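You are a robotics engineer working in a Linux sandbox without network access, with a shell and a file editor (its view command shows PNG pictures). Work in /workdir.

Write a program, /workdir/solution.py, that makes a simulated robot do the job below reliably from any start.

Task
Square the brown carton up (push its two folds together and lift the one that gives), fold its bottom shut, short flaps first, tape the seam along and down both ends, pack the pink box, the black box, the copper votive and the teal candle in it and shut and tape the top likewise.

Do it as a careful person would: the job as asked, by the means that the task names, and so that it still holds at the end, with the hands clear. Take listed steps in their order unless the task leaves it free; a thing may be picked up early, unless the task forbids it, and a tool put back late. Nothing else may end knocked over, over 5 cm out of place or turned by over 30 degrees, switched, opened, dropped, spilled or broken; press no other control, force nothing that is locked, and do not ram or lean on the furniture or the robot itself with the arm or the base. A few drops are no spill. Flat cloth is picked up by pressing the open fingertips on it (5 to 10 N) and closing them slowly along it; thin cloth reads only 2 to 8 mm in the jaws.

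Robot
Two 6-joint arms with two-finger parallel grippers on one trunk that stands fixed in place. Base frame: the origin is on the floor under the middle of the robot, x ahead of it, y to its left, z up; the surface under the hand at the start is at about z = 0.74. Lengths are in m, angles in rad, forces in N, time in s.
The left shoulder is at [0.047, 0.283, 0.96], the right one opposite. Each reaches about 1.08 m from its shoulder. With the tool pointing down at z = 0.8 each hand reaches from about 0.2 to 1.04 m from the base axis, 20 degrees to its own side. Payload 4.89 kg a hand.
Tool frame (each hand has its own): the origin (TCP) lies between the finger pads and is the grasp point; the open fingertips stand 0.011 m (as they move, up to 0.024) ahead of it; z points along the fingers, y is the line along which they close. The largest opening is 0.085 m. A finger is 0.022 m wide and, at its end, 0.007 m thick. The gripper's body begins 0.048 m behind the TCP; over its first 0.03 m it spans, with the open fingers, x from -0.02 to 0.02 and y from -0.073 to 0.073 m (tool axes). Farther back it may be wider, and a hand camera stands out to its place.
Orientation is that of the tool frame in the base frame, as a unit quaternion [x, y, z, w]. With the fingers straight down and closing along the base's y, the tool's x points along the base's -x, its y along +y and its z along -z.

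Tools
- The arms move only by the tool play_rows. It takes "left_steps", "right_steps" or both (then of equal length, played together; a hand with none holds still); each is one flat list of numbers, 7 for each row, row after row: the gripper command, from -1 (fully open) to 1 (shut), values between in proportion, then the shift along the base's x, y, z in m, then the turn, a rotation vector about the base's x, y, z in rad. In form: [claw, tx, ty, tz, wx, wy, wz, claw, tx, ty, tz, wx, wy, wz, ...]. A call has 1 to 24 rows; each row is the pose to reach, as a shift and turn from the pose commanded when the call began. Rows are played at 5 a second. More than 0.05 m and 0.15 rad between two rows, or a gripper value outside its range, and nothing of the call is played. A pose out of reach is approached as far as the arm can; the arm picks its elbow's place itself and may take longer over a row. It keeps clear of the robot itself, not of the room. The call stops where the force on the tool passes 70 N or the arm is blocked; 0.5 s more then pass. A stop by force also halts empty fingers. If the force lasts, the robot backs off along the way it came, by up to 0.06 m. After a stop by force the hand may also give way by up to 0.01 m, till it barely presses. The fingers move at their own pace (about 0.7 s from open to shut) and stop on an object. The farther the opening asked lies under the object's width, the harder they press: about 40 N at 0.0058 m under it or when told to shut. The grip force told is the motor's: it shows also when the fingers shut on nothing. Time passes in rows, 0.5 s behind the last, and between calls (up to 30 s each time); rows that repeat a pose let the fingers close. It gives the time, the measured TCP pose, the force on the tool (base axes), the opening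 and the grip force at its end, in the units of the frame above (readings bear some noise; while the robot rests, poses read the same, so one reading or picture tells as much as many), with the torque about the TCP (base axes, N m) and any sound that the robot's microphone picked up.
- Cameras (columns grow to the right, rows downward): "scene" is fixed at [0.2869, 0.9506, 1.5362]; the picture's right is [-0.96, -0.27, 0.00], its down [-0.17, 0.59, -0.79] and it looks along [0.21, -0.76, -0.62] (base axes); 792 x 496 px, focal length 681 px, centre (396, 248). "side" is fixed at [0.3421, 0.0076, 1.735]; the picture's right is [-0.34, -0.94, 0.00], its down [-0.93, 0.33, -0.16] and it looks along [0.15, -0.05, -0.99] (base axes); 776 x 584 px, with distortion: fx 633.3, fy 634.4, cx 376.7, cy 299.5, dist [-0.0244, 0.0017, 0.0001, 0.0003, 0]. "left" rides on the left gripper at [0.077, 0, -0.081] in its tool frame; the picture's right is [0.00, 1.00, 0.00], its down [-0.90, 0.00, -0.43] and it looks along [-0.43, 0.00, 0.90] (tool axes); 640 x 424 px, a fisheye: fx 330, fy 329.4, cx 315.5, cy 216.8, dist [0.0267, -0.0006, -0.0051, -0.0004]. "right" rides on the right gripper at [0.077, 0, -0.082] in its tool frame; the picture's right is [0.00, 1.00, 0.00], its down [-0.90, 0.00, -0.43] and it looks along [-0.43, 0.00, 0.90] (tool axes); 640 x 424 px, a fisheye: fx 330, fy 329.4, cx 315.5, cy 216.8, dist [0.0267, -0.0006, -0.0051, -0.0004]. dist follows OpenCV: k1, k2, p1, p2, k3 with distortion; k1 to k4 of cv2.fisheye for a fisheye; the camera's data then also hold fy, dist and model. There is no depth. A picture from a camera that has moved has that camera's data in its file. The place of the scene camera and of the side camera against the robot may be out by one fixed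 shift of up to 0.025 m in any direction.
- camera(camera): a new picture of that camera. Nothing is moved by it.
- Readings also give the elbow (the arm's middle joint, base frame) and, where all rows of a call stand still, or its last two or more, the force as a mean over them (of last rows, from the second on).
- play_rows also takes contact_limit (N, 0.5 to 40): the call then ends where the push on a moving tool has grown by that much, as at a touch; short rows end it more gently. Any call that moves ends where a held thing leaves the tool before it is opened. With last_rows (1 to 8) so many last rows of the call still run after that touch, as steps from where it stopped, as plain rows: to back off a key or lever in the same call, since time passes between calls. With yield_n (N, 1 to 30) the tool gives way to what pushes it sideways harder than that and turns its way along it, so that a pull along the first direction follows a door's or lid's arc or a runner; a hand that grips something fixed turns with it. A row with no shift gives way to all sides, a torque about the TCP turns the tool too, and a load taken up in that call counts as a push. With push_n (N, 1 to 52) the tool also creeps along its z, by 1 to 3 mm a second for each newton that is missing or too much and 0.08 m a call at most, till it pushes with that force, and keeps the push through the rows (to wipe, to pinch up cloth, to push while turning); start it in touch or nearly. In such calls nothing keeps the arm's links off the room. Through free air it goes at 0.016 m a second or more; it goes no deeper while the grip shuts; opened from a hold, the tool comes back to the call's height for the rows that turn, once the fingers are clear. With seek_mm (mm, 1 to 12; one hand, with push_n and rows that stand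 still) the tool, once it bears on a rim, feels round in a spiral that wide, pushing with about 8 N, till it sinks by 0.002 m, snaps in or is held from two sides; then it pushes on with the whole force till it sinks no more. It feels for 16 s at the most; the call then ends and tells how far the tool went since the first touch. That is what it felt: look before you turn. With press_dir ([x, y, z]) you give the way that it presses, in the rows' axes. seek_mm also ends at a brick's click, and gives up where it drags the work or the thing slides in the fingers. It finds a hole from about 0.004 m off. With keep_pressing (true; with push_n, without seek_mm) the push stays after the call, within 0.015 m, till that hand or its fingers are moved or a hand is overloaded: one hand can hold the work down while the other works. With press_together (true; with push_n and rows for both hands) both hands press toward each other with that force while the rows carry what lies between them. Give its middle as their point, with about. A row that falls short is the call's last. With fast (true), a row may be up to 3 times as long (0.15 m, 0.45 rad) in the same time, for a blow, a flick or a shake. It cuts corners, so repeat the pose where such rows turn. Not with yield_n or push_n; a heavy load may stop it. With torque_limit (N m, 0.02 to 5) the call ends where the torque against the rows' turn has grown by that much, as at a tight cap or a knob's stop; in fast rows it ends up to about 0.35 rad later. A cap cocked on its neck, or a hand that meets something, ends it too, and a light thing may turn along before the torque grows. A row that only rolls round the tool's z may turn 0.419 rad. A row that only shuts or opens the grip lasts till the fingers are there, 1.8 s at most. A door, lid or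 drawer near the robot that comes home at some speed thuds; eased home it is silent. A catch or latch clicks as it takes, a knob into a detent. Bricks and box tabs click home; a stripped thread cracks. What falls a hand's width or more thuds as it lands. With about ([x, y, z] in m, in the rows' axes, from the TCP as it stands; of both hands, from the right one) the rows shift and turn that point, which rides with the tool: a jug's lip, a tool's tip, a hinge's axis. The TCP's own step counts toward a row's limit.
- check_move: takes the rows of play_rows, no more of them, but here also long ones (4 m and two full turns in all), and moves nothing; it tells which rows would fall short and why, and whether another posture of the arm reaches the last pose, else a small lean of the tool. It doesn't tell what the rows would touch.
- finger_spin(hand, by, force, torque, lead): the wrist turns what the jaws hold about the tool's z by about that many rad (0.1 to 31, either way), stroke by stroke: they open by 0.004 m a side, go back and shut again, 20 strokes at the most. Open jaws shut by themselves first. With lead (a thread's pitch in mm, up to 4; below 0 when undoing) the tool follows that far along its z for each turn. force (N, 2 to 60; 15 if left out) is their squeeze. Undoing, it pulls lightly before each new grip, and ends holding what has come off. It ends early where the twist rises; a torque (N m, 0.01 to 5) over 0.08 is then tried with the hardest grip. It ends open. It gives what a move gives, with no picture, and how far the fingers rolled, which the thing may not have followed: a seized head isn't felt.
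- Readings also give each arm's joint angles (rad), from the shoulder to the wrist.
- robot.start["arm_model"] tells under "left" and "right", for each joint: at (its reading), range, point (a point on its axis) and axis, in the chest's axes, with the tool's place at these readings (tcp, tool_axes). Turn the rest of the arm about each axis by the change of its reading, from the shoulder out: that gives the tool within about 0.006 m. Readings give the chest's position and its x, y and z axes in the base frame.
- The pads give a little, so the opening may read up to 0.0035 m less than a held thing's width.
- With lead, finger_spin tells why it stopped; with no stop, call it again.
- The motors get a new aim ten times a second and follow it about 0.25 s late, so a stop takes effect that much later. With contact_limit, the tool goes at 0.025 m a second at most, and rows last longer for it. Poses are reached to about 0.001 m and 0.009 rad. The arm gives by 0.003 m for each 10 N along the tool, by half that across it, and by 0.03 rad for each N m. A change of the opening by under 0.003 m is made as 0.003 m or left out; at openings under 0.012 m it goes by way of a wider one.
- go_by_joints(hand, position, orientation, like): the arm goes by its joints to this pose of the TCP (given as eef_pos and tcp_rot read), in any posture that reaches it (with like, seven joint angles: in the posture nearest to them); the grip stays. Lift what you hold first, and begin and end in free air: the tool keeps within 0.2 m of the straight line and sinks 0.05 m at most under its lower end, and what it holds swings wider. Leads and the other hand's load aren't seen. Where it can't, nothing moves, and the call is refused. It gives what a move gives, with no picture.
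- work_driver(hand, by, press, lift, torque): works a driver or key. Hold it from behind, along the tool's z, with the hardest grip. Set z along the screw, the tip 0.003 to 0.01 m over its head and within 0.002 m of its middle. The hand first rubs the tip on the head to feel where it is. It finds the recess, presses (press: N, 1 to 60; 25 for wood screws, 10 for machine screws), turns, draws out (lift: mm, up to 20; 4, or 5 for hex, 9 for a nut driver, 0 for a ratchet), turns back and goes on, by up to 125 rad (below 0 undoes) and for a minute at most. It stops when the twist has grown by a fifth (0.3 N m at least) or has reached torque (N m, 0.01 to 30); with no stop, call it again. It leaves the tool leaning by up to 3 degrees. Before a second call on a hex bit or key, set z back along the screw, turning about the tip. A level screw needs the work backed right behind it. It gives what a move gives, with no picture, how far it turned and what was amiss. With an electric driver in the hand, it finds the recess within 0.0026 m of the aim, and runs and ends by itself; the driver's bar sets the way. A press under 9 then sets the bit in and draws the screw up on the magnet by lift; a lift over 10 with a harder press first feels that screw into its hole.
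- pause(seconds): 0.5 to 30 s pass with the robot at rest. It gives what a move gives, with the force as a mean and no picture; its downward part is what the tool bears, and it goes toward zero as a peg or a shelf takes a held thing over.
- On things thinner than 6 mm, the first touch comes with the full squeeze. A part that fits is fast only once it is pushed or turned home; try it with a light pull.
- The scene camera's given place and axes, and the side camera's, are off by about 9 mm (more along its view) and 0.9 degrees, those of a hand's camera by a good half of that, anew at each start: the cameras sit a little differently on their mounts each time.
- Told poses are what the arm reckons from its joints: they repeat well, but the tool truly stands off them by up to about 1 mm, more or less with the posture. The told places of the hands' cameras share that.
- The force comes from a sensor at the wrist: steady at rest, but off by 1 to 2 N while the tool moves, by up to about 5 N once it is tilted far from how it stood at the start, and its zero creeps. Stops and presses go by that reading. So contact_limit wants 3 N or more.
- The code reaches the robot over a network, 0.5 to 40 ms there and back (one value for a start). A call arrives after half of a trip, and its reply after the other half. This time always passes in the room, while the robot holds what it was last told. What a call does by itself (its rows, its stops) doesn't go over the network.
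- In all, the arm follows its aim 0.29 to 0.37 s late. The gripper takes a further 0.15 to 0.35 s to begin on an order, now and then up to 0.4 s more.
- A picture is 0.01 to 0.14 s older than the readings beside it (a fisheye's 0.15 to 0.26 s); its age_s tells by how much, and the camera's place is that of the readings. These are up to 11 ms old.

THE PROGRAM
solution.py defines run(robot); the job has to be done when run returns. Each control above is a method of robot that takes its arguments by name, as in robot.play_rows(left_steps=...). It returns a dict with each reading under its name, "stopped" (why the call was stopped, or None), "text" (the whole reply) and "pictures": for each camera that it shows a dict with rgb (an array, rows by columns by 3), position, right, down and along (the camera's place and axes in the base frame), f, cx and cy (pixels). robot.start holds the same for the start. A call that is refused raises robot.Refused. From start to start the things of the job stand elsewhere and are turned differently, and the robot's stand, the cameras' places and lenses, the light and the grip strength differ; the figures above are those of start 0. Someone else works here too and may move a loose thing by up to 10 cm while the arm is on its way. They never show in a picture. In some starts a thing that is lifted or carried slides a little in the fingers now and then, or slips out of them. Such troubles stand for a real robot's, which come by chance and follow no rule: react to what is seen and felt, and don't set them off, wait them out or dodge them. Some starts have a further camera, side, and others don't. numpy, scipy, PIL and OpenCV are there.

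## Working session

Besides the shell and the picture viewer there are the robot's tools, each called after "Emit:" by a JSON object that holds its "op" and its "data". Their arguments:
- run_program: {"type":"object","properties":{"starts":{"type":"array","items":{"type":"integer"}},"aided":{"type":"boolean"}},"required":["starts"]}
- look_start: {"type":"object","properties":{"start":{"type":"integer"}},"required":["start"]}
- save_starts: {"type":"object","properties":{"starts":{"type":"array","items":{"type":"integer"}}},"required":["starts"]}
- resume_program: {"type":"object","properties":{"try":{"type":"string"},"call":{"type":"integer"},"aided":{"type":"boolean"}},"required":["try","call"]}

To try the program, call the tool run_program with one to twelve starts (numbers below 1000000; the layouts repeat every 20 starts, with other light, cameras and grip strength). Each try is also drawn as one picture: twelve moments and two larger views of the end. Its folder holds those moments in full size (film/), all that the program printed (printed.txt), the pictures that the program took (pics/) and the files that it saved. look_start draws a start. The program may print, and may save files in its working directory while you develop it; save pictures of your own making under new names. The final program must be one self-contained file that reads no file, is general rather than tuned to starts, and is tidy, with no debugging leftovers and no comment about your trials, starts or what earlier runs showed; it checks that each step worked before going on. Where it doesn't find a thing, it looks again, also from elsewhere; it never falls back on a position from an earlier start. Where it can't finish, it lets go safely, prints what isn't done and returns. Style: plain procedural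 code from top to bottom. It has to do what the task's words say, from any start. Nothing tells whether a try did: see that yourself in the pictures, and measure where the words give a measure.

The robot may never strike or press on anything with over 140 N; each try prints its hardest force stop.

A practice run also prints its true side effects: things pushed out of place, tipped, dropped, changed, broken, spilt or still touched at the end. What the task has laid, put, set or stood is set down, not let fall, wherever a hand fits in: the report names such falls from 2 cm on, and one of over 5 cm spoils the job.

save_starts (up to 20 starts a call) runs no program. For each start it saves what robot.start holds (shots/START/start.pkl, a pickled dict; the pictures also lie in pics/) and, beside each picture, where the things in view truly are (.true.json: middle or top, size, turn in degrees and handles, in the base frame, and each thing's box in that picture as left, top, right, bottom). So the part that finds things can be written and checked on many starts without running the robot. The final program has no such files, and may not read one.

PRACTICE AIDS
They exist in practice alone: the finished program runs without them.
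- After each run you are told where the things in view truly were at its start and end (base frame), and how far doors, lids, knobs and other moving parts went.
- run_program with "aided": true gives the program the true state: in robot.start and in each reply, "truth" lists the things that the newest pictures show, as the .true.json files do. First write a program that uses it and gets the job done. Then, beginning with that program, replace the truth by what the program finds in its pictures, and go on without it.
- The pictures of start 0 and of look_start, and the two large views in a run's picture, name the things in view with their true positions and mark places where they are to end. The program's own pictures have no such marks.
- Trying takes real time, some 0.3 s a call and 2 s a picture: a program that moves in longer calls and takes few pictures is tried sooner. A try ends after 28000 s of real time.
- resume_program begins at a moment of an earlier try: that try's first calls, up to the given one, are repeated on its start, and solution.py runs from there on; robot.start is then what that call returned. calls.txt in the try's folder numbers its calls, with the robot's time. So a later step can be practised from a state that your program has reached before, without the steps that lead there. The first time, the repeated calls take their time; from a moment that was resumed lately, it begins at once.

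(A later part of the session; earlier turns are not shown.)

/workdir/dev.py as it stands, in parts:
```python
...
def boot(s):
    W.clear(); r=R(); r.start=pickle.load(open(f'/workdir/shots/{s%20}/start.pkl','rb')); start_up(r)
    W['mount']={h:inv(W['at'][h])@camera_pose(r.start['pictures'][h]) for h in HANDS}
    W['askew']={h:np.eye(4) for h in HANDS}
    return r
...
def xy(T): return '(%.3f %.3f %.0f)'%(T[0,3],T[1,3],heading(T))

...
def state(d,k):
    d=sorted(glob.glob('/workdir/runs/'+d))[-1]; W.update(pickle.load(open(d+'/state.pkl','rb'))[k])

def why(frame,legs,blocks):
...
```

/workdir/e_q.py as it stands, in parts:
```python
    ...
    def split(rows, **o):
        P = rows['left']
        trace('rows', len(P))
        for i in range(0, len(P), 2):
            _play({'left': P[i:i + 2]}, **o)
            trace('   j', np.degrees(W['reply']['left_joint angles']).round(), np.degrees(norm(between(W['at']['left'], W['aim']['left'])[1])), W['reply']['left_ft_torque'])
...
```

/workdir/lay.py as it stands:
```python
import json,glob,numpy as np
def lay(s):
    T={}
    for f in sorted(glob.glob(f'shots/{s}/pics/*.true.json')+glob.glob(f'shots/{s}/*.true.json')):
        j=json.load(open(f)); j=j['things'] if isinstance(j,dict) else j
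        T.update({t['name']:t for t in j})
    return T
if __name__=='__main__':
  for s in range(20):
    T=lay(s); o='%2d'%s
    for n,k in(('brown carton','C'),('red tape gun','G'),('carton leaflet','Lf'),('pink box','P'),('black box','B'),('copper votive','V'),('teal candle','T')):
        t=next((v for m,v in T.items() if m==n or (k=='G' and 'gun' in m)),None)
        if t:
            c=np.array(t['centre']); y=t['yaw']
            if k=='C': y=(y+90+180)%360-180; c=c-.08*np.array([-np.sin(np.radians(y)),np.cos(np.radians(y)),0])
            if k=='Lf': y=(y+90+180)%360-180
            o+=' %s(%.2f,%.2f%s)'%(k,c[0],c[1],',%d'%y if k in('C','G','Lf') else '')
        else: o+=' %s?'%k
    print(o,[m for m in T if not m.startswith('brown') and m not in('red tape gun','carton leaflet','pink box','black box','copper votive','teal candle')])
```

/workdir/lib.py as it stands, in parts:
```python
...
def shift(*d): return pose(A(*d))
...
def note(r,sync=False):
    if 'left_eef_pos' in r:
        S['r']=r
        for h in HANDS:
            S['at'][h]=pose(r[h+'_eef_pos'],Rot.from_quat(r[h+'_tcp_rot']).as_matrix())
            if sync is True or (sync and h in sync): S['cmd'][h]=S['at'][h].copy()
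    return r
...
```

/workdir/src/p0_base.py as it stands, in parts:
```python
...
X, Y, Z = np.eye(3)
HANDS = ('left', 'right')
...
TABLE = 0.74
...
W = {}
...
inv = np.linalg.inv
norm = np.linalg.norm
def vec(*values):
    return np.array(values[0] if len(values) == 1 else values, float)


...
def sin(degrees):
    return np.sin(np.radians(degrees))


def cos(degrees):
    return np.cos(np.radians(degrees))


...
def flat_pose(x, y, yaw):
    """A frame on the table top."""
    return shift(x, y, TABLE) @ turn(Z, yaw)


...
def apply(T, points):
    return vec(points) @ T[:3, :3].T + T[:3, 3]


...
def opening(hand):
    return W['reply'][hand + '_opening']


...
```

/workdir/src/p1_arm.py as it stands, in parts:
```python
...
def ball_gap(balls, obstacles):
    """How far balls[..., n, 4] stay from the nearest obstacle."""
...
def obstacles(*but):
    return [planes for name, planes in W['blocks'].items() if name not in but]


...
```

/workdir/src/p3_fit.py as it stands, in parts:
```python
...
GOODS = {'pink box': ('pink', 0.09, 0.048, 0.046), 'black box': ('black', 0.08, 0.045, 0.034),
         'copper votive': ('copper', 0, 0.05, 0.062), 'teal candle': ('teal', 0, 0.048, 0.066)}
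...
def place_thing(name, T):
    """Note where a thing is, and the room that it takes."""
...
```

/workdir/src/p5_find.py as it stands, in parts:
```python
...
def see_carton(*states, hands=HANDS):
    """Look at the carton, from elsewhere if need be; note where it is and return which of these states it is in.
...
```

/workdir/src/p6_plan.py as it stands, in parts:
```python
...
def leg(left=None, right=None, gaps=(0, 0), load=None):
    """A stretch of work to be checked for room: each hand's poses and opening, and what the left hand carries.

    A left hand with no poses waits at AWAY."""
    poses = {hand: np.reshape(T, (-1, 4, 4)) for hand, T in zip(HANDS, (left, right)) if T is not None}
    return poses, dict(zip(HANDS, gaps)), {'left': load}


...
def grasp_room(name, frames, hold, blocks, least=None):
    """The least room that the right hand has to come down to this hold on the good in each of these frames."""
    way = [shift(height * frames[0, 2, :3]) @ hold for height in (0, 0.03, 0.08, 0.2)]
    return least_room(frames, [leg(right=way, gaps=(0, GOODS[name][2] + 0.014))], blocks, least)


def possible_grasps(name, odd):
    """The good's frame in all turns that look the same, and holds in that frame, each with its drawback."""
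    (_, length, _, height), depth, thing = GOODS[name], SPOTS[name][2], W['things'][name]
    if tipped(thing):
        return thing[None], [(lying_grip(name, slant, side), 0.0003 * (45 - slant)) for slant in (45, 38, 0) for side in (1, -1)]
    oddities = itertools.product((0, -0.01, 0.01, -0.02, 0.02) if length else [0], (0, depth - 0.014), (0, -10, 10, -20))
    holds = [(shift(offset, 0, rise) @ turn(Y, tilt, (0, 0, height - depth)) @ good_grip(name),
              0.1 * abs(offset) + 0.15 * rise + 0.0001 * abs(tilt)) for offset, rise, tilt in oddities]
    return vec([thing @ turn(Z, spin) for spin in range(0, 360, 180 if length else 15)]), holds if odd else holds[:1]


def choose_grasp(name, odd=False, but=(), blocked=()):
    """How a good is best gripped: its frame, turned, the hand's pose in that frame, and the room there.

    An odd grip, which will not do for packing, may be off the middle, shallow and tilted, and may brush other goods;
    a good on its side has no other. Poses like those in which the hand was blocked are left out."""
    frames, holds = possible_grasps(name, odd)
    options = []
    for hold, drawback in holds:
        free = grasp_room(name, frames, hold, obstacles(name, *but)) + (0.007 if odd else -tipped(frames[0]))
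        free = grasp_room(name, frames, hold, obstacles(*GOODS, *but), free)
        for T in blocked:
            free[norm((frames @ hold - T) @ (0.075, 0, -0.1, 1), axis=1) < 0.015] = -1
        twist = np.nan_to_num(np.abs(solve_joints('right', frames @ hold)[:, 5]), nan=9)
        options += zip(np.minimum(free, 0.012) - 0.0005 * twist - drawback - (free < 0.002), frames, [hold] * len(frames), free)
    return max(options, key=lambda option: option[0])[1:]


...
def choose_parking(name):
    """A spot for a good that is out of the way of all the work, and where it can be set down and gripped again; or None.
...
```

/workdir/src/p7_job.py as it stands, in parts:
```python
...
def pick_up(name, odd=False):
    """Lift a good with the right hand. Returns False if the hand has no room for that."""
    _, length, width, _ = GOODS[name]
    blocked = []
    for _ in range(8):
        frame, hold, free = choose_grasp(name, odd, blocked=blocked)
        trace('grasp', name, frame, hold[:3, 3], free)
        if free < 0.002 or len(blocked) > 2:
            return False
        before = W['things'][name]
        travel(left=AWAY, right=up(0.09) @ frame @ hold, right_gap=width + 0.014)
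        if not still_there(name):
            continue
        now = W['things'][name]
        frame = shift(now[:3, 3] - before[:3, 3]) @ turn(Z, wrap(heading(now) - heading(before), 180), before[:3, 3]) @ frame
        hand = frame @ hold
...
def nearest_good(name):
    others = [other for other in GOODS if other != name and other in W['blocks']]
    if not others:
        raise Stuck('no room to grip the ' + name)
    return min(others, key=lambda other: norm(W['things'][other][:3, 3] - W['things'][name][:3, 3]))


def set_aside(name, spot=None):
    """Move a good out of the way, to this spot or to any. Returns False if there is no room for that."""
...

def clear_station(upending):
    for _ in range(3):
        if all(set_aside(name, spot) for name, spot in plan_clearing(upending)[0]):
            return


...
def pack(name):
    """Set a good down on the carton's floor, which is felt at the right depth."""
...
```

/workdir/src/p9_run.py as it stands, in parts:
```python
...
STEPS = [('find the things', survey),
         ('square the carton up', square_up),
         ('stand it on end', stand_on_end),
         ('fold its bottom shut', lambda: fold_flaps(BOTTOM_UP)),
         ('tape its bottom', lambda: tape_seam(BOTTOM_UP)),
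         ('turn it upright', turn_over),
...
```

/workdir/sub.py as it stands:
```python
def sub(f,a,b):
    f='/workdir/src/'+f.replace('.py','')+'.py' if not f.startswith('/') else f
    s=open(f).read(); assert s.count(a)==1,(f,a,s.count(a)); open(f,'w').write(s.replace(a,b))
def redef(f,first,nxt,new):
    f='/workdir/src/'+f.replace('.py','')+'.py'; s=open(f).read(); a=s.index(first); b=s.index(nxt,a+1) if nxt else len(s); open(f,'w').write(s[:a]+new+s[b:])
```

```bash
cd /workdir && cat src/p9_run.py src/x_dev.py mk dev.py
```

```text
# ---------------------------------------------------------------- the job

STEPS = [('find the things', survey),
         ('square the carton up', square_up),
         ('stand it on end', stand_on_end),
         ('fold its bottom shut', lambda: fold_flaps(BOTTOM_UP)),
         ('tape its bottom', lambda: tape_seam(BOTTOM_UP)),
         ('turn it upright', turn_over),
         ('spread its top flaps', lambda: splay_flaps(UPRIGHT)),
         ('pack the goods', pack_goods),
         ('fold its top shut', lambda: fold_flaps(UPRIGHT)),
         ('tape its top', lambda: tape_seam(UPRIGHT))]


def let_go():
    """Put down what is held, as far as that can be done, and take the hands off the work."""
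    chores = []
    if 'left' in W['load'] and holds_gun():
        chores += [clear_gun, return_gun]
    if 'right' in W['load'] and gripping('right'):
        chores.append(put_down)
    chores += [lambda hand=hand: move(**{hand: nudged(hand, 0.08 * Z)}, contact_limit=15) for hand in reversed(HANDS)]
    for chore in chores:
        try:
            chore()
        except Exception as why:
            print('While letting go:', why)


def run(robot):
    """Do the steps in their order; each checks its own work and raises Stuck if it cannot be made good."""
    start_up(robot)
    for i, (_, step) in enumerate(STEPS):
        try:
            step()
        except Exception as why:
            let_go()
            print('Stopped: %s. Not done: %s.' % (why, '; '.join(what for what, _ in STEPS[i:])))
            return
    print('The carton is set up, packed and taped.')

import pickle, copy, traceback, time as _time
DEV = dict(log=open('log.txt', 'w'), pics=[], states={}, truth={})
np.set_printoptions(suppress=True, precision=3, linewidth=200)


def trace(*a):
    def f(x):
        if np.shape(x) == (4, 4):
            return '(%.3f %.3f %.3f | %.1f)' % (*x[:3, 3], heading(x))
        return np.round(x * 1.0, 3) if isinstance(x, (float, np.ndarray, np.floating)) else x
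    print('%6.1f' % W['reply']['time'], *[f(x) for x in a], file=DEV['log'], flush=True)


def snapshot(name):
    DEV['states'][name] = copy.deepcopy({k: v for k, v in W.items() if k != 'robot'})
    pickle.dump(DEV['states'], open('state.pkl', 'wb'))


class Proxy:
    def __init__(self, robot):
        self.r, self.start, self.Refused = robot, robot.start, robot.Refused

    def __getattr__(self, name):
        def call(**k):
            r = getattr(self.r, name)(**k)
            if name == 'camera':
                p = r['pictures'][k['camera']]
                t = r.get('truth') or []
                t = {x['name']: x for x in (t['things'] if isinstance(t, dict) else t)}
                DEV['truth'].update(t)
                DEV['pics'].append(dict({a: b for a, b in p.items() if a != 'rgb'}, hand=k['camera'], at=dict(W['at']), truth=t, t=W['reply']['time'],
                                        reply=W['reply'], askew=W['askew'], things=dict(W['things']), blocks=dict(W['blocks'])))
                pickle.dump(DEV['pics'], open('views.pkl', 'wb'))
                c = t.get('brown carton')
                g = t.get('red tape gun')
                if g and 'left' in W['load'] and len(W['load']) == 1:
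                    G = inv(W['at']['left'] @ inv(gun_grip(GUN_LEAN)))
                    m = apply(G, g['centre']) - 0.029 * Z
                    d = m + 0.029 * Z - apply(G, g['handles'][0])
                    trace('gun off', (m * 1000).round(), 'twist %.1f lean %.1f' % (np.degrees(np.arctan2(d[2], d[0])), np.degrees(np.arctan2(d[1], d[0])) - 10.8), W['reply']['left_ft_torque'])
                if c:
                    trace('  pic', len(DEV['pics']) - 1, k['camera'], 'TRUE', c['centre'], c.get('yaw'), c.get('tilt'),
                          ' '.join('%s=%d' % (''.join(w[0] for w in n.split()[2:]), x['now']) for n, x in sorted(t.items()) if 'now' in x and 'carton' in n))
                else:
                    trace('  pic', len(DEV['pics']) - 1, k['camera'])
            else:
                extra = ' | '.join(l for l in r['text'].split('\n') if not l.startswith(('left_', 'right_', 'time', 'chest', 'left joints', 'right joints')))
                print('%6.1f' % r['time'], '   .', *['%s%s F%s o%.0f' % (h[0], np.round(vec(r[h + '_eef_pos']) * 1000).astype(int).tolist(), r[h + '_contact_force'], r[h + '_opening'] * 1000) + ('g%.0f' % r[h + '_finger_force'] if r[h + '_finger_force'] > 2 and r[h + '_opening'] > .001 else '')
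                                                 for h in HANDS], extra[:230], file=DEV['log'], flush=True)
                if DEV.get('spy'):
                    note(r)
                    self.camera(camera='scene')
            return r
        return call


def run(robot):
    if not STATE:
        start_up(Proxy(robot))
    else:
        W['robot'] = Proxy(robot)
        W.update(pickle.loads(__import__('zlib').decompress(__import__('base64').b64decode(STATE))))
    for i, (what, step) in list(enumerate(STEPS))[FIRST:LAST]:
        snapshot(i)
        DEV['spy'] = i in SPY
        trace('=====', i, what)
        try:
            step()
        except (Exception, SystemExit) as why:
            print('FAILED', i, what, repr(why)[:200], 't=%.0f' % W['reply']['time'])
            trace(traceback.format_exc())
            W['robot'].camera(camera='scene')
            isinstance(why, SystemExit) or let_go()
            break
    else:
        snapshot(i + 1)
        print('done', i, 't=%.0f' % W['reply']['time'])
    W['robot'].camera(camera='scene')
#!/usr/bin/env python3
"""mk LAST [RUNDIR FIRST] | mk final"""
import sys,pickle,glob,subprocess,base64,zlib,re
a=sys.argv[1:]
s=''.join(open(f).read() for f in sorted(glob.glob('/workdir/src/p[0-9]*.py')))
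if a[0]=='final':
    s=re.sub(r'\n *trace\(.*','',s).rstrip()+'\n'
else:
    state,first=None,0
    if len(a)>1:
        d=glob.glob('/workdir/runs/%s*'%a[1])[0]; first=int(a[2]); Wd=pickle.load(open(d+'/state.pkl','rb'))[first]
        c=[l.split() for l in open(d+'/calls.txt')]; c=[x for x in c if float(x[1])<=Wd['reply']['time']+.051 and x[3]!='camera'][-1]
        print('resume',d.split('/')[-1],'call',c); state=base64.b64encode(zlib.compress(pickle.dumps(Wd)))
    s+='\nSTATE, FIRST, LAST, SPY = %r, %d, %d, [%s]\n'%(state,first,int(a[0])+1,__import__('os').environ.get('SPY',''))+open('/workdir/src/x_dev.py').read()+(open('/workdir/'+__import__('os').environ['EXP']).read() if 'EXP' in __import__('os').environ else '')
open('/workdir/solution.py','w').write(s); compile(s,'solution.py','exec'); subprocess.run('date')
import pickle,glob,time,json,os,sys
exec(''.join(open(f).read() for f in sorted(glob.glob('/workdir/src/p[0-9]*.py'))))
from lay import lay
class R: pass
def boot(s):
    W.clear(); r=R(); r.start=pickle.load(open(f'/workdir/shots/{s%20}/start.pkl','rb')); start_up(r)
    W['mount']={h:inv(W['at'][h])@camera_pose(r.start['pictures'][h]) for h in HANDS}
    W['askew']={h:np.eye(4) for h in HANDS}
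    return r
def survey_views(s):
    if s>9: V=run_views('023_start%d'%s,range(8)); W['things']={}; W['askew']={h:np.eye(4) for h in HANDS}; W['blocks']={k:W['blocks'][k] for k in ('bench','mast','head') if k in W['blocks']}; return V,lay(s)
    boot(s); d=sorted(glob.glob(f'/workdir/runs/02[23]_start{s}'))[-1]; out=pickle.load(open(d+'/views.pkl','rb'))
    fs=[f for f in sorted(glob.glob(d+'/pics/*.png')) if '/000_' not in f]; V=[]; T=lay(s%20)
    for p,f in zip(out,fs):
        p['rgb']=cv2.imread(f)[:,:,::-1].copy(); W['at']=p['at']; V.append(make_view(p['hand'],p))
        W['mount'][p['hand']]=inv(p['at'][p['hand']])@camera_pose(p)
        t=p['truth']; T.update({x['name']:x for x in (t['things'] if isinstance(t,dict) else t)})
    return V,T
def show(ims,f='/workdir/v/a.png',cols=4,w=480):
    ims=[cv2.resize(np.ascontiguousarray(i),(w,int(w*ims[0].shape[0]/ims[0].shape[1])),interpolation=cv2.INTER_AREA if w<=i.shape[1] else cv2.INTER_CUBIC) for i in ims]
    ims=[i if i.ndim==3 else cv2.cvtColor(i,cv2.COLOR_GRAY2RGB) for i in ims]
    ims+=[ims[0]*0]*(-len(ims)%cols)
    cv2.imwrite(f,np.vstack([np.hstack(ims[i:i+cols]) for i in range(0,len(ims),cols)])[:,:,::-1])
def u8(c,k=140): return np.clip(np.nan_to_num(c*k,nan=0),0,255).astype(np.uint8)
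np.set_printoptions(suppress=True,precision=4,linewidth=200)
def draw(v,faces,im=None,col=(0,255,0)):
    im=u8(v['colours']) if im is None else im
    for f in faces:
        b=np.linspace(f,np.roll(f,-1,0),8,axis=1).reshape(-1,3); cv2.polylines(im,[np.round(project(v,b)*16).astype(np.int32)],True,col,1,cv2.LINE_AA,4)
    return im
def crop(im,uv,r): return cv2.getRectSubPix(im,(2*r,2*r),tuple(map(float,np.clip(uv,0,[639,423]))))
ar=np.arange
def truth_world(s):
    boot(s)
    for n,T in pickle.load(open('/workdir/v/world%d.pkl'%s,'rb')).items(): place_thing(n,T)
    W['gun home']=W['things']['gun']
def xy(T): return '(%.3f %.3f %.0f)'%(T[0,3],T[1,3],heading(T))

def trace(*a): print('   ',*[np.round(x,3) if isinstance(x,(float,np.ndarray,np.floating)) else x for x in a])
def run_views(d,idx=None):
    d=sorted(glob.glob('/workdir/runs/'+d))[-1]; boot(int(d.split('start')[-1])); out=pickle.load(open(d+'/views.pkl','rb'))
    fs=[f for f in sorted(glob.glob(d+'/pics/*.png')) if '/000_' not in f][-len(out):]; V=[]
    for i,(p,f) in enumerate(zip(out,fs)):
        if (idx is not None and i not in idx) or p['hand']=='scene': continue
        p['rgb']=cv2.imread(f)[:,:,::-1].copy(); W['at']=p['at']; W['reply']=p['reply']; v=make_view(p['hand'],p); v['truth']=p['truth']; V.append(v)
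        W['mount'][p['hand']]=inv(p['at'][p['hand']])@camera_pose(p); W['askew']=p['askew']; W['things']=p['things']; W['blocks']=p['blocks']
    return V
def state(d,k):
    d=sorted(glob.glob('/workdir/runs/'+d))[-1]; W.update(pickle.load(open(d+'/state.pkl','rb'))[k])

def why(frame,legs,blocks):
    for k,(poses,gaps,loads) in enumerate(legs):
        q={h:solve_joints(h,frame@T) for h,T in poses.items()}; b={h:arm_balls(h,q[h],gaps[h],loads.get(h)) for h in q}; d={}
        for h in q:
            lo,hi=W['limits'][h]; sl=np.minimum(q[h]-lo,hi-q[h]).min(0)*.3
            d[h[0]+'j%d'%np.nan_to_num(sl,nan=-1).argmin()]=np.nan_to_num(sl,nan=-1).min()
            d[h[0]+'own']=np.minimum(pair_gap(b[h][...,:5,:],b[h][...,18:,:]),pair_gap(b[h][...,9:17,:],b[h][...,23:,:])+.015).min()
            d[h[0]+'table']=(b[h][...,2]-b[h][...,3]).min()-TABLE+.025
            for n in blocks: d[h[0]+':'+n[:7]]=ball_gap(b[h],[W['blocks'][n]]).min()
        if len(q)==2: d['pair']=pair_gap(b['left'],b['right']).min()
        print('   leg',k,' '.join('%s=%.0f'%(n,v*1000) for n,v in sorted(d.items(),key=lambda x:np.nan_to_num(x[1],nan=-1))[:3] if not v>=.035))
def why2(s,*fr,lim=15):
  import io,contextlib
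  truth_world(s); bl=[n for n in W['blocks'] if n!='carton' and n not in GOODS]
  for f in fr:
    F=flat_pose(*f); b=io.StringIO()
    with contextlib.redirect_stdout(b):
        why(F,taping_legs(UPRIGHT)+taping_legs(BOTTOM_UP),[n for n in bl if n!='gun']); why(F,closing_legs(UPRIGHT,25)+closing_legs(BOTTOM_UP,0)+packing_legs()+tumble_legs(32)+tumble_legs(45),bl)
    names='tU2 tU1 tUt tB2 tB1 tBt cU0 cU1 cU2 cB0 cB1 cB2 spX spY p0 p1 p2 p3 t32b t32a t45b t45a'.split()
    bad=lambda l:[x for x in l.replace(' =','=').split()[2:] if '=' in x and float(x.split('=')[1])<lim]
    print(' ',f,'table %.3f'%table_room(F[None],.11,.085)[0],' | '.join(n+' '+' '.join(bad(l)) for n,l in zip(names,b.getvalue().split('\n')) if bad(l)))

def final_views(d,names,ref):
    """views from a run of the final build; ref = a dev run on the same layout"""
    d=sorted(glob.glob('/workdir/runs/'+d))[-1]; boot(int(d.split('start')[-1])); W['reply']=dict(W['reply'],left_opening=.06,right_opening=.06)
    def load(f):
        p=json.load(open(f[:-4]+'.json')); p['rgb']=cv2.imread(f)[:,:,::-1].copy(); h=f[:-4].split('_')[-1]
        W['at']={'left':AWAY,'right':tool((0.3,-0.6,1.3),-Z,-X)}; W['at'][h]=camera_pose(p)@inv(W['mount'][h]); return make_view(h,p)
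    fs=[f for f in sorted(glob.glob(d+'/pics/*.png')) if '/000_' not in f]
    S=[load(f) for f in fs[:8]]; calibrate(S)
    for n in (*SOUGHT,*GOODS): place_thing(n,find(n,S,None,False))
    return {n:load(glob.glob(d+'/pics/%s*.png'%n)[0]) for n in names}
```

```bash
cd /workdir && cat src/p1_arm.py | sed -n 1,203p
```

```text
# ---------------------------------------------------------------- the arms and the room they need

UPPER_ARM, FOREARM, WRIST_OFFSET, WRIST_LINK, HAND_LENGTH = 0.425, 0.392, 0.134, 0.1, 0.242


def skeleton(hand, q):
    """The tool poses, and balls round the arm's links, for joint angles q[..., 6]."""
    side, base = SIDE[hand], W['base'][hand]
    pan, shoulder, elbow, wrist, swivel, roll = np.moveaxis(q, -1, 0)[..., None]
    out = np.cos(pan) * X - side * np.sin(pan) * Y
    inward = -np.sin(pan) * X - side * np.cos(pan) * Y
    upper, fore, back = (np.sin(a) * out + np.cos(a) * Z for a in (shoulder, shoulder + elbow, shoulder + elbow - wrist))
    link = side * np.cross(back, inward)
    z = np.cos(swivel) * inward - np.sin(swivel) * back
    x = side * np.sin(roll) * np.cross(z, link) - np.cos(roll) * link
    p_elbow = base + UPPER_ARM * upper
    p_wrist = p_elbow + FOREARM * fore
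    p_link = p_wrist + WRIST_OFFSET * inward
    p_hand = p_link + WRIST_LINK * link
    T = np.zeros(q.shape[:-1] + (4, 4))
    T[..., :3, :], T[..., 3, 3] = np.stack([x, np.cross(z, x), z, p_hand + HAND_LENGTH * z], -1), 1
    balls = [base + 0.138 * inward + k * UPPER_ARM * upper for k in np.linspace(0, 1, 7)]
    balls += [p_elbow + 0.07 * inward, p_elbow + 0.01 * inward]
    balls += [p_elbow + 0.007 * inward + k * FOREARM * fore for k in np.linspace(1 / 7, 1, 7)]
    balls += [p_wrist - 0.02 * inward, p_wrist + 0.06 * inward, p_link - 0.02 * link, p_link + 0.04 * link]
    balls += [p_hand + k * z for k in (-0.02, 0.03, 0.08)]
    return T, np.stack(balls, -2)


ARM_RADII = vec([0.088, 0.08, 0.08, 0.085, 0.09, 0.095, 0.104, 0.062, 0.06] + [0.044] * 7 + [0.046] * 4 + [0.046, 0.043, 0.043])


def solve_joints(hand, T):
    """Joint angles for tool poses T[..., 4, 4], with the elbow up; nan where the arm is too short."""
    side = SIDE[hand]
    x, z = T[..., :3, 0], T[..., :3, 2]
    d = T[..., :3, 3] - HAND_LENGTH * z - W['base'][hand]
    with np.errstate(invalid='ignore'):
        radius = np.sqrt(d[..., 0] ** 2 + d[..., 1] ** 2 - WRIST_OFFSET ** 2)
        pan = -side * np.arctan2(d[..., 1], d[..., 0]) - np.arctan2(WRIST_OFFSET, radius)
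        out = np.cos(pan)[..., None] * X - side * np.sin(pan)[..., None] * Y
        inward = -np.sin(pan)[..., None] * X - side * np.cos(pan)[..., None] * Y
        swivel = np.arccos(np.sum(z * inward, -1))
        pitch = np.arctan2(-np.sum(z * out, -1), -z[..., 2])
        link = np.cos(pitch)[..., None] * out - np.sin(pitch)[..., None] * Z
        a, b = radius - WRIST_LINK * np.cos(pitch), d[..., 2] + WRIST_LINK * np.sin(pitch)
        elbow = np.arccos((a * a + b * b - UPPER_ARM ** 2 - FOREARM ** 2) / (2 * UPPER_ARM * FOREARM))
    shoulder = np.arctan2(a, b) - np.arctan2(FOREARM * np.sin(elbow), UPPER_ARM + FOREARM * np.cos(elbow))
    roll = np.arctan2(side * np.sum(x * np.cross(z, link), -1), -np.sum(x * link, -1))
    return np.stack([pan, shoulder, elbow, shoulder + elbow - pitch, swivel, roll], -1)


def hand_balls(gap):
    """Balls (x, y, z, radius) round the gripper and its camera, in the tool frame."""
    end, half = tip_ahead(gap), gap / 2
    finger = [(x, half + 0.0035, end - 0.004, 0.005) for x in (-0.007, 0.007)]
    finger += [(x, half + 0.007, end - 0.018, 0.009) for x in (-0.004, 0.004)]
    joint, knuckle = vec(0, half + 0.019, end - 0.059, 0.014), vec(0, 0.049 + min(gap / 7, 0.008), -0.07 - 0.28 * gap, 0.014)
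    finger += [(0, half + 0.007, end - 0.036, 0.013), (0, half / 2 + 0.012, -0.055, 0.02), joint, (joint + knuckle) / 2, knuckle]
    body = [(0, 0, -0.085, 0.034), (0, 0, -0.12, 0.04), (-0.032, 0, -0.105, 0.027), (0.075, 0, -0.097, 0.027),
            (0.045, 0, -0.108, 0.024)]
    return vec(body + finger + [(x, -y, z, r) for x, y, z, r in finger])


def block(T, size):
    """An obstacle, as the six planes of a box that stands on the origin of frame T."""
    normals = np.r_[T[:3, :3].T, -T[:3, :3].T]
    reach = vec(size[0] / 2, size[1] / 2, size[2], size[0] / 2, size[1] / 2, 0)
    return np.c_[normals, -normals @ T[:3, 3] - reach]


def ball_gap(balls, obstacles):
    """How far balls[..., n, 4] stay from the nearest obstacle."""
    gap = np.full(balls.shape[:-2], np.inf)
    for planes in obstacles:
        outside = (balls[..., :3] @ planes[:, :3].T + planes[:, 3]).max(-1)
        gap = np.minimum(gap, (outside - balls[..., 3]).min(-1))
    return gap


def pair_gap(a, b):
    squares = (np.sum(a[..., :3] ** 2, -1)[..., :, None] + np.sum(b[..., :3] ** 2, -1)[..., None, :]
               - 2 * a[..., :3] @ np.swapaxes(b[..., :3], -1, -2))
    return (np.sqrt(np.abs(squares)) - a[..., :, None, 3] - b[..., None, :, 3]).min((-1, -2))


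def carried(T, balls):
    """Balls that ride with the poses T[..., 4, 4]."""
    centres = balls[:, :3] @ np.swapaxes(T[..., :3, :3], -1, -2) + T[..., None, :3, 3]
    return np.concatenate([centres, np.broadcast_to(balls[:, 3:], centres.shape[:-1] + (1,))], -1)


def arm_balls(hand, q, gap, load=None):
    T, centres = skeleton(hand, q)
    arm = np.concatenate([centres, np.broadcast_to(ARM_RADII[:, None], centres.shape[:-1] + (1,))], -1)
    return np.concatenate([arm, carried(T, hand_balls(gap) if load is None else np.r_[hand_balls(gap), load])], -2)


def arm_room(hand, q, balls, obstacles):
    """The least room that an arm has to obstacles, to itself, to its joints' limits and to a wrist right over the shoulder."""
    low, high = W['limits'][hand]
    bend = q[..., 1] + q[..., 2]
    radius = UPPER_ARM * np.sin(q[..., 1]) + FOREARM * np.sin(bend) + WRIST_LINK * np.cos(bend - q[..., 3])
    slack = np.minimum(np.minimum(q - low, high - q).min(-1) * 0.3, radius - 0.1)
    own = np.minimum(pair_gap(balls[..., :5, :], balls[..., 18:, :]), pair_gap(balls[..., 9:17, :], balls[..., 23:, :]) + 0.015)
    table = (balls[..., 2] - balls[..., 3]).min(-1) - TABLE + 0.025
    return np.nan_to_num(np.min([slack, own, table, ball_gap(balls, obstacles)], 0), nan=-1)


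def room(q, obstacles, gaps, loads=None, only=None):
    """The least room that the arms (or only one of them) have at joint angles q[hand][..., 6]."""
    balls = {hand: arm_balls(hand, q[hand], gaps[hand], (loads or {}).get(hand)) for hand in q}
    least = [arm_room(hand, q[hand], balls[hand], obstacles) for hand in q if only in (None, hand)]
    if len(q) == 2:
        least.append(np.nan_to_num(pair_gap(balls['left'], balls['right']), nan=-1))
    return np.min(np.broadcast_arrays(*least), 0)


def obstacles(*but):
    return [planes for name, planes in W['blocks'].items() if name not in but]


def joint_route(start, goal, blocks, gaps, moving):
    """Corner points (12 angles each) of a short way between two postures that keeps clear of everything."""
    only = None if moving.all() else HANDS[int(moving[6])]

    def judge(corners):
        share = np.linspace(0, 1, 15)[:, None]
        q = (corners[:, :-1, None] * (1 - share) + corners[:, 1:, None] * share).reshape(len(corners), -1, 12)
        free = room({'left': q[..., :6], 'right': q[..., 6:]}, blocks, gaps, W['load'], only)
        near = np.minimum(free[:, :1] + 0.05 * np.abs(q - start).max(-1), free[:, -1:] + 0.05 * np.abs(q - goal).max(-1))
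        lack = np.maximum(np.minimum(0.03, near - 0.003) - free, 0).max(1)
        return norm(np.diff(corners, axis=1), axis=-1).sum(-1) + norm(corners - straight, axis=-1).sum(-1) / 4 + 150 * lack, lack

    best = straight = np.linspace(start, goal, 4)
    cost, lack = (value[0] for value in judge(best[None]))
    dice = np.random.default_rng(0)
    spread = moving * np.tile([0.3, 0.25, 0.25, 0.35, 0.35, 0.4], 2)
    for attempt in range(18 if lack > 0.002 else 0):
        if attempt > 4 and lack < 0.006:
            break
        corners = best + dice.uniform(0, 1, (60, 4, 1)) ** 2 * (straight - best) * (attempt % 2)
        if attempt % 4 == 0 and lack > 0.002:
            share = np.repeat(np.sort(dice.choice([0, 0.3, 0.7, 1], (60, 2, 2)), 1), 6, 2)
            corners[:, 1:3] = start + share * (goal - start)
            corners[:, 1:3, [1, 7]] -= moving[[1, 7]] * dice.uniform(0, 0.4, (60, 1, 2))
        corners[:, 1:3] += dice.normal(size=(60, 2, 12)) * spread * dice.uniform(0, 1, (60, 1, 1)) ** (2 + 2 * (attempt % 2))
        costs, lacks = judge(corners)
        if costs.min() < cost:
            best, cost, lack = corners[costs.argmin()], costs.min(), lacks[costs.argmin()]
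    if lack > 0.024:
        raise Stuck('no free way for the arms')
    return best


def travel(left=None, right=None, but=(), **openings):
    """Take the hands through free air to these poses, round whatever stands in the way."""
    goals = {hand: T for hand, T in zip(HANDS, (left, right)) if T is not None}
    gaps = {hand: max(opening(hand), openings.get(hand + '_gap', 0)) for hand in HANDS}
    W['grip'].update({key[:-4]: value for key, value in openings.items()})
    for _ in range(3):
        start = np.concatenate([solve_joints(hand, W['aim'][hand]) for hand in HANDS])
        goal = np.concatenate([solve_joints(hand, goals.get(hand, W['aim'][hand])) for hand in HANDS])
        if np.isnan(goal + start).any():
            raise Stuck('a pose is out of reach')
        moving = np.abs(goal - start).reshape(2, 6).max(1) > 0.01
        corners = joint_route(start, goal, obstacles(*but), gaps, np.repeat(moving, 6)) if moving.any() else [start, goal]
        fine = np.concatenate([np.linspace(a, b, 80) for a, b in zip(corners, corners[1:])])
        poses = {hand: skeleton(hand, fine[:, 6 * i:6 * i + 6])[0] for i, hand in enumerate(HANDS) if hand in goals}
        effort = [np.abs(np.diff(fine, axis=0)).max(1) / 0.16]
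        for T in poses.values():
            effort.append(norm(np.diff(T[:, :3, 3], axis=0), axis=1) / 0.042)
            effort.append(norm(np.diff(T[:, :3, :3], axis=0), axis=(1, 2)) / np.sqrt(2) / 0.125)
        spent = np.r_[0, np.cumsum(np.max(effort, 0))]
        picks = np.searchsorted(spent, np.linspace(0, spent[-1], int(spent[-1]) + 2)[1:-1])
        stop = move(**{hand: [*T[picks], goals[hand]] for hand, T in poses.items()}, step=0.049, hold=2)
        if not stop:
            note(W['reply'], goals)
            return
        if 'held thing left' in stop:
            break
    must(stop, 'on the way')


def start_up(robot):
    """Note how the robot is built and how it stands."""
    W.update(robot=robot, heard=[], lost=np.eye(4))
    W.update({key: {} for key in ('at', 'aim', 'grip', 'load', 'base', 'limits', 'mount', 'askew', 'things')})
    note(robot.start, HANDS)
    for hand in HANDS:
        model = robot.start['arm_model'][hand]
        W['grip'][hand] = opening(hand)
        W['base'][hand] = vec(robot.start['chest position']) + model['point'][0]
        W['mount'][hand] = inv(W['at'][hand]) @ camera_pose(robot.start['pictures'][hand])
        W['askew'][hand] = np.eye(4)
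        W['limits'][hand] = np.delete(model['range'], 2, 0).T
        W['limits'][hand][:, 4] = np.radians([12, 168])
        W['limits'][hand][0, 1:3] = np.radians([-55, 15])
        W['limits'][hand][1, 2] = np.radians(160.5)
    W['blocks'] = {'bench': block(up(0.7), (0.35, 1.3, 0.1)), 'mast': block(shift(-0.08, 0, 0.7), (0.01, 0.01, 1.2)),
                   'head': block(shift(-0.02, 0, 1.49), (0.16, 0.18, 0.17))}
```

```bash
cd /workdir && cat > e_818.py <<'EOF'
exec(open('dev.py').read())
for run,s,at in (('084_start818',818,(0.389,-0.111)),('084_start823',823,(0.750,-0.370))):
    boot(s); state(run,7)
    for n in ('pink box','black box'): W['blocks'].pop(n,None)
    place_thing('copper votive',flat_pose(*at,0))
    name='copper votive'
    print(run,list(W['blocks']))
    for odd in (False,True):
        f,h,free=choose_grasp(name,odd); print(odd,xy(f),h[:3,3],h[:3,2],free)
        way=[shift(height*f[2,:3])@h for height in (0,.03,.08,.2)]
        why(f,[leg(right=[w],gaps=(0,GOODS[name][2]+0.014)) for w in way],[n for n in W['blocks'] if n!=name])
EOF
python3 e_818.py
```

```text
084_start818 ['bench', 'mast', 'head', 'carton', 'lamp beside it', 'wall behind it', 'its far end', 'leaflet', 'copper votive', 'teal candle', 'gun']
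False (0.389 -0.111 -135) [0.0036 0.     0.0566] [-0.1736  0.     -0.9848] -0.012570676232949728
   leg 0 r:carton=-13
   leg 1 r:carton=-12
   leg 2 r:carton=-5
   leg 3 
True (0.389 -0.111 -75) [0.0071 0.     0.0556] [-0.342   0.     -0.9397] 0.00039981061770661894
   leg 0 r:carton=5 r:teal ca=28
   leg 1 r:carton=0
   leg 2 r:carton=13
   leg 3 
084_start823 ['bench', 'mast', 'head', 'carton', 'lamp beside it', 'wall behind it', 'its far end', 'leaflet', 'copper votive', 'teal candle', 'gun']
False (0.750 -0.370 15) [0.0036 0.     0.0566] [-0.1736  0.     -0.9848] -0.001760969940436688
   leg 0 r:wall be=-2 r:lamp be=6 r:leaflet=28
   leg 1 r:wall be=-2 r:lamp be=10 r:leaflet=28
   leg 2 r:wall be=-2 r:leaflet=28 r:lamp be=30
   leg 3 r:wall be=-2
True (0.750 -0.370 -105) [0.0036 0.     0.0566] [-0.1736  0.     -0.9848] -0.0018056700531696368
   leg 0 r:lamp be=-9 r:wall be=14
   leg 1 r:lamp be=-6 r:wall be=14
   leg 2 r:lamp be=12 r:wall be=14
   leg 3 r:wall be=14
```

```bash
cd /workdir && cat sub.py par && nproc && grep -n "wall behind\|lamp beside\|its far end" src/*.py && sed -n '/^def place_thing/,/^def /p' src/*.py && grep -n "choose_grasp\|set_aside\|pick_up\|nearest_good" src/*.py
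```

```text
def sub(f,a,b):
    f='/workdir/src/'+f.replace('.py','')+'.py' if not f.startswith('/') else f
    s=open(f).read(); assert s.count(a)==1,(f,a,s.count(a)); open(f,'w').write(s.replace(a,b))
def redef(f,first,nxt,new):
    f='/workdir/src/'+f.replace('.py','')+'.py'; s=open(f).read(); a=s.index(first); b=s.index(nxt,a+1) if nxt else len(s); open(f,'w').write(s[:a]+new+s[b:])
#!/bin/bash
export OMP_NUM_THREADS=1 OPENBLAS_NUM_THREADS=1
(python3 $1 0 1 2 3 4 5 6 7 8 9 > v/o1.txt 2>&1 &  python3 $1 10 11 12 13 14 15 16 17 18 19 > v/o2.txt 2>&1; wait); cat v/o1.txt v/o2.txt
2
src/p3_fit.py:269:        W['blocks']['lamp beside it'] = block(T @ shift(0.455, -0.28, -0.7), (0.065, 0.365, 1.015))
src/p3_fit.py:270:        W['blocks']['wall behind it'] = block(T @ shift(0.735, 0.3, -0.7), (0.2, 2, 2))
src/p3_fit.py:271:        W['blocks']['its far end'] = hull(T, np.r_[rectangle(0, 0.6, 0.86, 1.7, 0), rectangle(0, 0.6, 1.15, 1.7, 0.35)])
def place_thing(name, T):
    """Note where a thing is, and the room that it takes."""
    if name in GOODS and not GOODS[name][1] and not tipped(T):
        T = pose(T[:3, 3])
    W['things'][name] = T
    if name in GOODS:
        top = good_shape(name)[0] if GOODS[name][1] else disc(0, 0, GOODS[name][2] * 0.53, GOODS[name][3])[::3]
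        W['blocks'][name] = hull(T, np.r_[top, top * (1, 1, 0)])
    elif name == 'gun':
        W['blocks'][name] = hull(T, np.concatenate(gun_bulk()))
    elif name == 'leaflet':
        W['blocks'][name] = hull(T, np.r_[rectangle(-0.1, 0.1, -0.212, 0.212, 0), rectangle(0.051, 0.06, -0.212, 0.212, 0.268)])
    elif name == 'table':
        W['blocks']['lamp beside it'] = block(T @ shift(0.455, -0.28, -0.7), (0.065, 0.365, 1.015))
        W['blocks']['wall behind it'] = block(T @ shift(0.735, 0.3, -0.7), (0.2, 2, 2))
        W['blocks']['its far end'] = hull(T, np.r_[rectangle(0, 0.6, 0.86, 1.7, 0), rectangle(0, 0.6, 1.15, 1.7, 0.35)])
    elif name == 'flat':
        W['blocks']['carton'] = block(T, (0.263, 0.372, 0.013))


# ---------------------------------------------------------------- the hands' paths, in the carton's own frame
# x runs along the seam, y to the left and z up from the table. A path is a list of (left, right) tool poses.

AWAY = tool((0.5, 0.55, 1.22), -Z, -X)
ROLLER, HUB = vec(0.1415, -0.0505, 0), vec(0.03, 0.005, 0.056)
GUN_LEAN, GUN_SAG = 25, 41
GUN_BALLS = vec([(0.1415, -0.0505, z, 0.016) for z in (-0.015, 0.015)] + [(0.1, -0.03, 0, 0.03), (0.038, 0.009, 0, 0.06)]
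                + [(x, -0.018, 0, 0.017) for x in (-0.145, -0.12, -0.095)])
GUN_BALLS[:, 2] += 0.029
SPOTS = {'pink box': (0.036, 0.029, 0.028, 4), 'black box': (-0.036, -0.031, 0.025, 4),
         'copper votive': (0.038, -0.048, 0.026, 10), 'teal candle': (-0.038, 0.046, 0.024, 10)}


def touching(point, normal, z, x, gap=0.0):
src/p6_plan.py:173:def choose_grasp(name, odd=False, but=(), blocked=()):
src/p6_plan.py:250:    hold, again = W['held'][2] if 'right' in W['load'] else choose_grasp(name, True)[1], good_grip(name)
src/p6_plan.py:256:    work = np.concatenate([W['work']] + [carried(np.matmul(*choose_grasp(other, True, ['carton', name])[:2]),
src/p6_plan.py:272:    cramped = [choose_grasp(name, but=GOODS)[2] < margin * 0.4 for name in GOODS]
src/p6_plan.py:281:        rooms = {name: choose_grasp(name, True)[2] for name in waiting}
src/p7_job.py:54:def pick_up(name, odd=False):
src/p7_job.py:59:        frame, hold, free = choose_grasp(name, odd, blocked=blocked)
src/p7_job.py:109:def nearest_good(name):
src/p7_job.py:116:def set_aside(name, spot=None):
src/p7_job.py:121:        if spot is None or not pick_up(name, True):
src/p7_job.py:139:        if all(set_aside(name, spot) for name, spot in plan_clearing(upending)[0]):
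src/p7_job.py:156:        stuck = next((name for name, spot in moves if not set_aside(name, spot)), None)
src/p7_job.py:159:        if not set_aside(nearest_good(stuck)):
src/p7_job.py:620:        if not pick_up(name):
src/p7_job.py:621:            if not set_aside(name) and not set_aside(nearest_good(name)):
```

```bash
cd /workdir && cp -r src src_084 && cat > ed4.py <<'EOF'
from sub import *
sub('p6_plan','''        free = grasp_room(name, frames, hold, obstacles(*GOODS, *but), free)
''','''        free = np.minimum(free, grasp_room(name, frames, hold, obstacles(*GOODS, *but)))
''')
sub('p6_plan','(0, -10, 10, -20))','(0, -10, 10, -20, 20))')
sub('p7_job','''def pick_up(name, odd=False):
    """Lift a good with the right hand. Returns False if the hand has no room for that."""''','''def pick_up(name, odd=False, margin=0.002):
    """Lift a good with the right hand. Returns False if the hand has less room for that than the margin."""''')
sub('p7_job','if free < 0.002 or len(blocked) > 2:','if free < margin or len(blocked) > 2:')
redef('p7_job','def nearest_good','def set_aside','')
sub('p7_job','def set_aside(name, spot=None):','def set_aside(name, spot=None, margin=0.002):')
sub('p7_job','not pick_up(name, True):','not pick_up(name, True, margin):')
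sub('p7_job','''def clear_station(upending):''','''def free_up(name):
    """For a good with no room to be gripped: move the good that hems it in, or else feel the way to it. Returns success."""
    others = [other for other in GOODS if other != name and other in W['blocks']]
    if others and choose_grasp(name, True, GOODS)[2] >= 0.002:
        if set_aside(min(others, key=lambda other: norm(W['things'][other][:3, 3] - W['things'][name][:3, 3]))):
            return True
    return set_aside(name, margin=-0.006)


def clear_station(upending):''')
sub('p7_job','if not set_aside(nearest_good(stuck)):','if not free_up(stuck):')
sub('p7_job','if not set_aside(name) and not set_aside(nearest_good(name)):','if not set_aside(name) and not free_up(name):')
EOF
python3 ed4.py && python3 e_818.py && cat > e_mc.py <<'EOF'
exec(open('dev.py').read())
rng=np.random.default_rng(1)
runs=sorted(os.path.basename(d) for d in glob.glob('runs/084_start*'))
runs=runs[::2] if sys.argv[1]=='0' else runs[1::2]
for run in runs:
    s=int(run.split('start')[1]); out=[]
    for k,name in enumerate(GOODS):
        for trial in range(8):
            boot(s); state(run,7); W['work']=W['work at the station']
            for n in list(GOODS)[:k]: W['blocks'].pop(n,None)
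            a=rng.uniform(0,360); T=shift(rng.uniform(.04,.1)*vec(cos(a),sin(a),0))@W['things'][name]
            loc=apply(inv(W['things']['table']),T[:3,3]); c=apply(inv(W['things']['carton']),T[:3,3])
            r=max(GOODS[name][1:3])/2
            if loc[:2].min()<r or loc[0]>.6-r or (abs(c[0])<.105+r and abs(c[1])<.08+r) or ball_gap(vec([(*T[:2,3],TABLE+.01,r)]),obstacles(name,'carton'))<0.003: continue
            place_thing(name,T)
            n,o,a=choose_grasp(name)[2],choose_grasp(name,True)[2],choose_grasp(name,True,GOODS)[2]
            out.append('n' if n>=.002 else ('o' if choose_parking(name) is not None else 'P') if o>=.002 else 'h' if a>=.002 else 't' if o>=-.006 else 'X(%s %.3f %.3f c%.3f %.3f: %.0f)'%(name[:4],*T[:2,3],*c[:2],a*1000))
    print(run,' '.join(out),flush=True)
EOF
time ./par e_mc.py
```

```text
084_start818 ['bench', 'mast', 'head', 'carton', 'lamp beside it', 'wall behind it', 'its far end', 'leaflet', 'copper votive', 'teal candle', 'gun']
False (0.389 -0.111 -135) [0.0036 0.     0.0566] [-0.1736  0.     -0.9848] -0.012570676232949728
   leg 0 r:carton=-13
   leg 1 r:carton=-12
   leg 2 r:carton=-5
   leg 3 
True (0.389 -0.111 -105) [0.0104 0.     0.0541] [-0.5    0.    -0.866] 0.017894513402410387
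   leg 0 r:teal ca=13 r:carton=23
   leg 1 r:carton=19
   leg 2 r:carton=18
   leg 3 
084_start823 ['bench', 'mast', 'head', 'carton', 'lamp beside it', 'wall behind it', 'its far end', 'leaflet', 'copper votive', 'teal candle', 'gun']
False (0.750 -0.370 15) [0.0036 0.     0.0566] [-0.1736  0.     -0.9848] -0.001760969940436688
   leg 0 r:wall be=-2 r:lamp be=6 r:leaflet=28
   leg 1 r:wall be=-2 r:lamp be=10 r:leaflet=28
   leg 2 r:wall be=-2 r:leaflet=28 r:lamp be=30
   leg 3 r:wall be=-2
True (0.750 -0.370 90) [-0.0036  0.      0.0566] [ 0.1736  0.     -0.9848] 3.4517197707015224e-05
   leg 0 r:lamp be=0 r:wall be=6
   leg 1 r:lamp be=1 r:wall be=6
   leg 2 r:wall be=6 r:lamp be=17
   leg 3 r:wall be=6
084_start812 o n o o n n o o n n
084_start814 n n n n o n n n n n n n o n n n n n n n n n n o
084_start816 n n n n n n n n n n n n n o n n
084_start818 X(pink 0.409 -0.135 c-0.084 -0.157: -6) o n n n n n n n n o n n o n n n n n n n n
084_start823 n n n o n n o o t o n n n n n n o n
084_start834 n n n n n n o n n o n n n n n n n n n n n n
084_start813 n n n n n n n o n n n n n n n o n
084_start815 n o n n o o n n o n n o n n n
084_start817 o t n n n n n n n n n n n n n n n n n n n n n
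084_start819 o n o o n o o n o o n n n n n n n o n
084_start829 o o n o n n o o n n o n n n o
084_start839 o n n o o o o n n o o n n n o o t n n n n
real	2m44.519s
user	4m14.241s
sys	0m19.250s
```

```bash
cd /workdir && python3 fmt.py; cat > e_pk.py <<'EOF'

def pack_rest():
    note(W['robot'].start, HANDS)
    W['grip'] = {'right': opening('right'), 'left': 0}
    W['work'] = W['work at the station']
    for n in list(GOODS)[:2]:
        del W['blocks'][n]
    for n, at in PUT.items():
        place_thing(n, flat_pose(*at, 0))
    for name in list(GOODS)[2:]:
        pack(name)
    see_carton('splayed')
STEPS[7] = ('pack', pack_rest)
EOF
cp e_pk.py e_pk1.py; echo "PUT={'copper votive':(0.389,-0.111)}" >> e_pk1.py
cp e_pk.py e_pk2.py; echo "PUT={'copper votive':(0.750,-0.370),'teal candle':(0.69,-0.17)}" >> e_pk2.py
EXP=e_pk1.py ./mk 7 084_start818 7; awk '$2>485 && $2<505' runs/084_start818/calls.txt; echo; awk '$2>630 && $2<648' runs/084_start823/calls.txt
```

```text
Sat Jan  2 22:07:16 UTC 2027
resume 084_start818 call ['180', '407.7', 's', 'play_rows']
210 485.4 s play_rows
211 487.2 s play_rows
212 488.4 s play_rows
213 489.6 s play_rows
214 489.6 s camera
215 493.1 s play_rows
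216 493.1 s camera
217 495.6 s play_rows
218 495.6 s camera

274 632.0 s play_rows
275 635.3 s play_rows
276 635.3 s camera
277 636.6 s play_rows
278 636.6 s camera
```

Emit:
{"op": "resume_program", "data": {"try": "084_start818", "call": 217, "aided": true}}

```text
start 818: the program ran to its end; ended at 587 s after 36 calls; force stops 0; side effects: none; picture: runs/085_start818/film.png
truly, at the start (base frame, m): brown carton middle [0.44, 0.158, 0.742], turned -69.0 degrees; pink box middle [0.475, -0.168, 0.763], turned -79.0 degrees; brown carton inside top [0.399, 0.142, 0.823], turned -69.0 degrees; black box middle [0.586, -0.229, 0.757], turned -179.0 degrees; copper votive middle [0.335, -0.186, 0.771], turned -73.0 degrees; teal candle middle [0.393, -0.284, 0.773], turned 137.0 degrees; brown carton left top flap middle [0.513, 0.213, 0.748], turned to 0.0 degrees (shut 90.0, open 0.0); brown carton front top flap middle [0.525, 0.191, 0.742], turned to 0.0 degrees (shut 90.0, open 0.0); brown carton left wall middle [0.431, 0.182, 0.748], turned to 2.0 degrees (shut 90.0, open 0.0); brown carton back top flap middle [0.583, 0.042, 0.751], turned to 0.0 degrees (shut 90.0, open 0.0); brown carton back wall middle [0.498, 0.009, 0.751], turned to 178.0 degrees (shut 90.0, open 0.0); brown carton left bottom flap middle [0.35, 0.151, 0.748], turned to 0.0 degrees (shut 90.0, open 0.0); video lamp switch middle [0.75, -0.502, 1.033], slid to 0.008 (shut 0.0, open 0.008); red tape gun middle [0.553, 0.401, 0.769], turned -13.0 degrees; brown carton front bottom flap middle [0.355, 0.126, 0.742], turned to 0.0 degrees (shut 90.0, open 0.0); brown carton back bottom flap middle [0.412, -0.024, 0.751], turned to 0.0 degrees (shut 90.0,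 open 0.0)
truly, at the end (base frame, m): brown carton middle [0.428, 0.118, 0.793], turned 13.0 degrees; pink box middle [0.48, 0.075, 0.77], turned 103.0 degrees; brown carton inside top [0.447, 0.038, 0.748], turned 13.0 degrees; black box middle [0.423, 0.001, 0.764], turned 103.0 degrees; copper votive middle [0.5, 0.001, 0.778], turned -178.0 degrees; teal candle middle [0.404, 0.074, 0.78], turned -118.0 degrees; brown carton front top flap middle [0.425, 0.131, 0.882], turned to -19.8 degrees (shut 90.0, open 0.0); brown carton back top flap middle [0.474, -0.052, 0.882], turned to -17.4 degrees (shut 90.0, open 0.0); brown carton left top flap middle [0.332, 0.01, 0.877], turned to -20.3 degrees (shut 90.0, open 0.0); brown carton right top flap middle [0.567, 0.067, 0.877], turned to -20.6 degrees (shut 90.0, open 0.0); brown carton back wall middle [0.471, -0.04, 0.792], turned to 92.3 degrees (shut 90.0, open 0.0); brown carton left wall middle [0.346, 0.014, 0.793], turned to 87.7 degrees (shut 90.0, open 0.0); brown carton right wall middle [0.554, 0.063, 0.793], turned to 87.7 degrees (shut 90.0, open 0.0); brown carton left bottom flap middle [0.385, 0.025, 0.746], turned to 89.7 degrees (shut 90.0, open 0.0); brown carton front bottom flap middle [0.437, 0.078, 0.742], turned to 89.9 degrees (shut 90.0, open 0.0); brown carton back bottom flap middle [0.462, -0.001, 0.742], turned to 90.0 degrees (shut 90.0, open 0.0)
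truly, parts that move: brown carton left top flap turns from 90 (shut) to 0 (open) degrees: 0 at the start, -45.1 to 0.3 on the way, -20.3 at the end; brown carton front top flap turns from 90 (shut) to 0 (open) degrees: 0 at the start, -44.5 to 2.5 on the way, -19.8 at the end; brown carton left wall turns from 90 (shut) to 0 (open) degrees: 2 at the start, 2 to 135 on the way, 87.7 at the end; brown carton back top flap turns from 90 (shut) to 0 (open) degrees: 0 at the start, -46.9 to 1.8 on the way, -17.4 at the end; brown carton back wall turns from 90 (shut) to 0 (open) degrees: 178 at the start, 45 to 178 on the way, 92.3 at the end; brown carton left bottom flap turns from 90 (shut) to 0 (open) degrees: 0 at the start, -0.5 to 92.8 on the way, 89.7 at the end; video lamp switch slides from 0 (shut) to 8 (open) mm: 8 at the start, 8 to 8 on the way, 8 at the end; brown carton front bottom flap turns from 90 (shut) to 0 (open) degrees: 0 at the start, 0 to 90.4 on the way, 89.9 at the end
done 7 t=586
```

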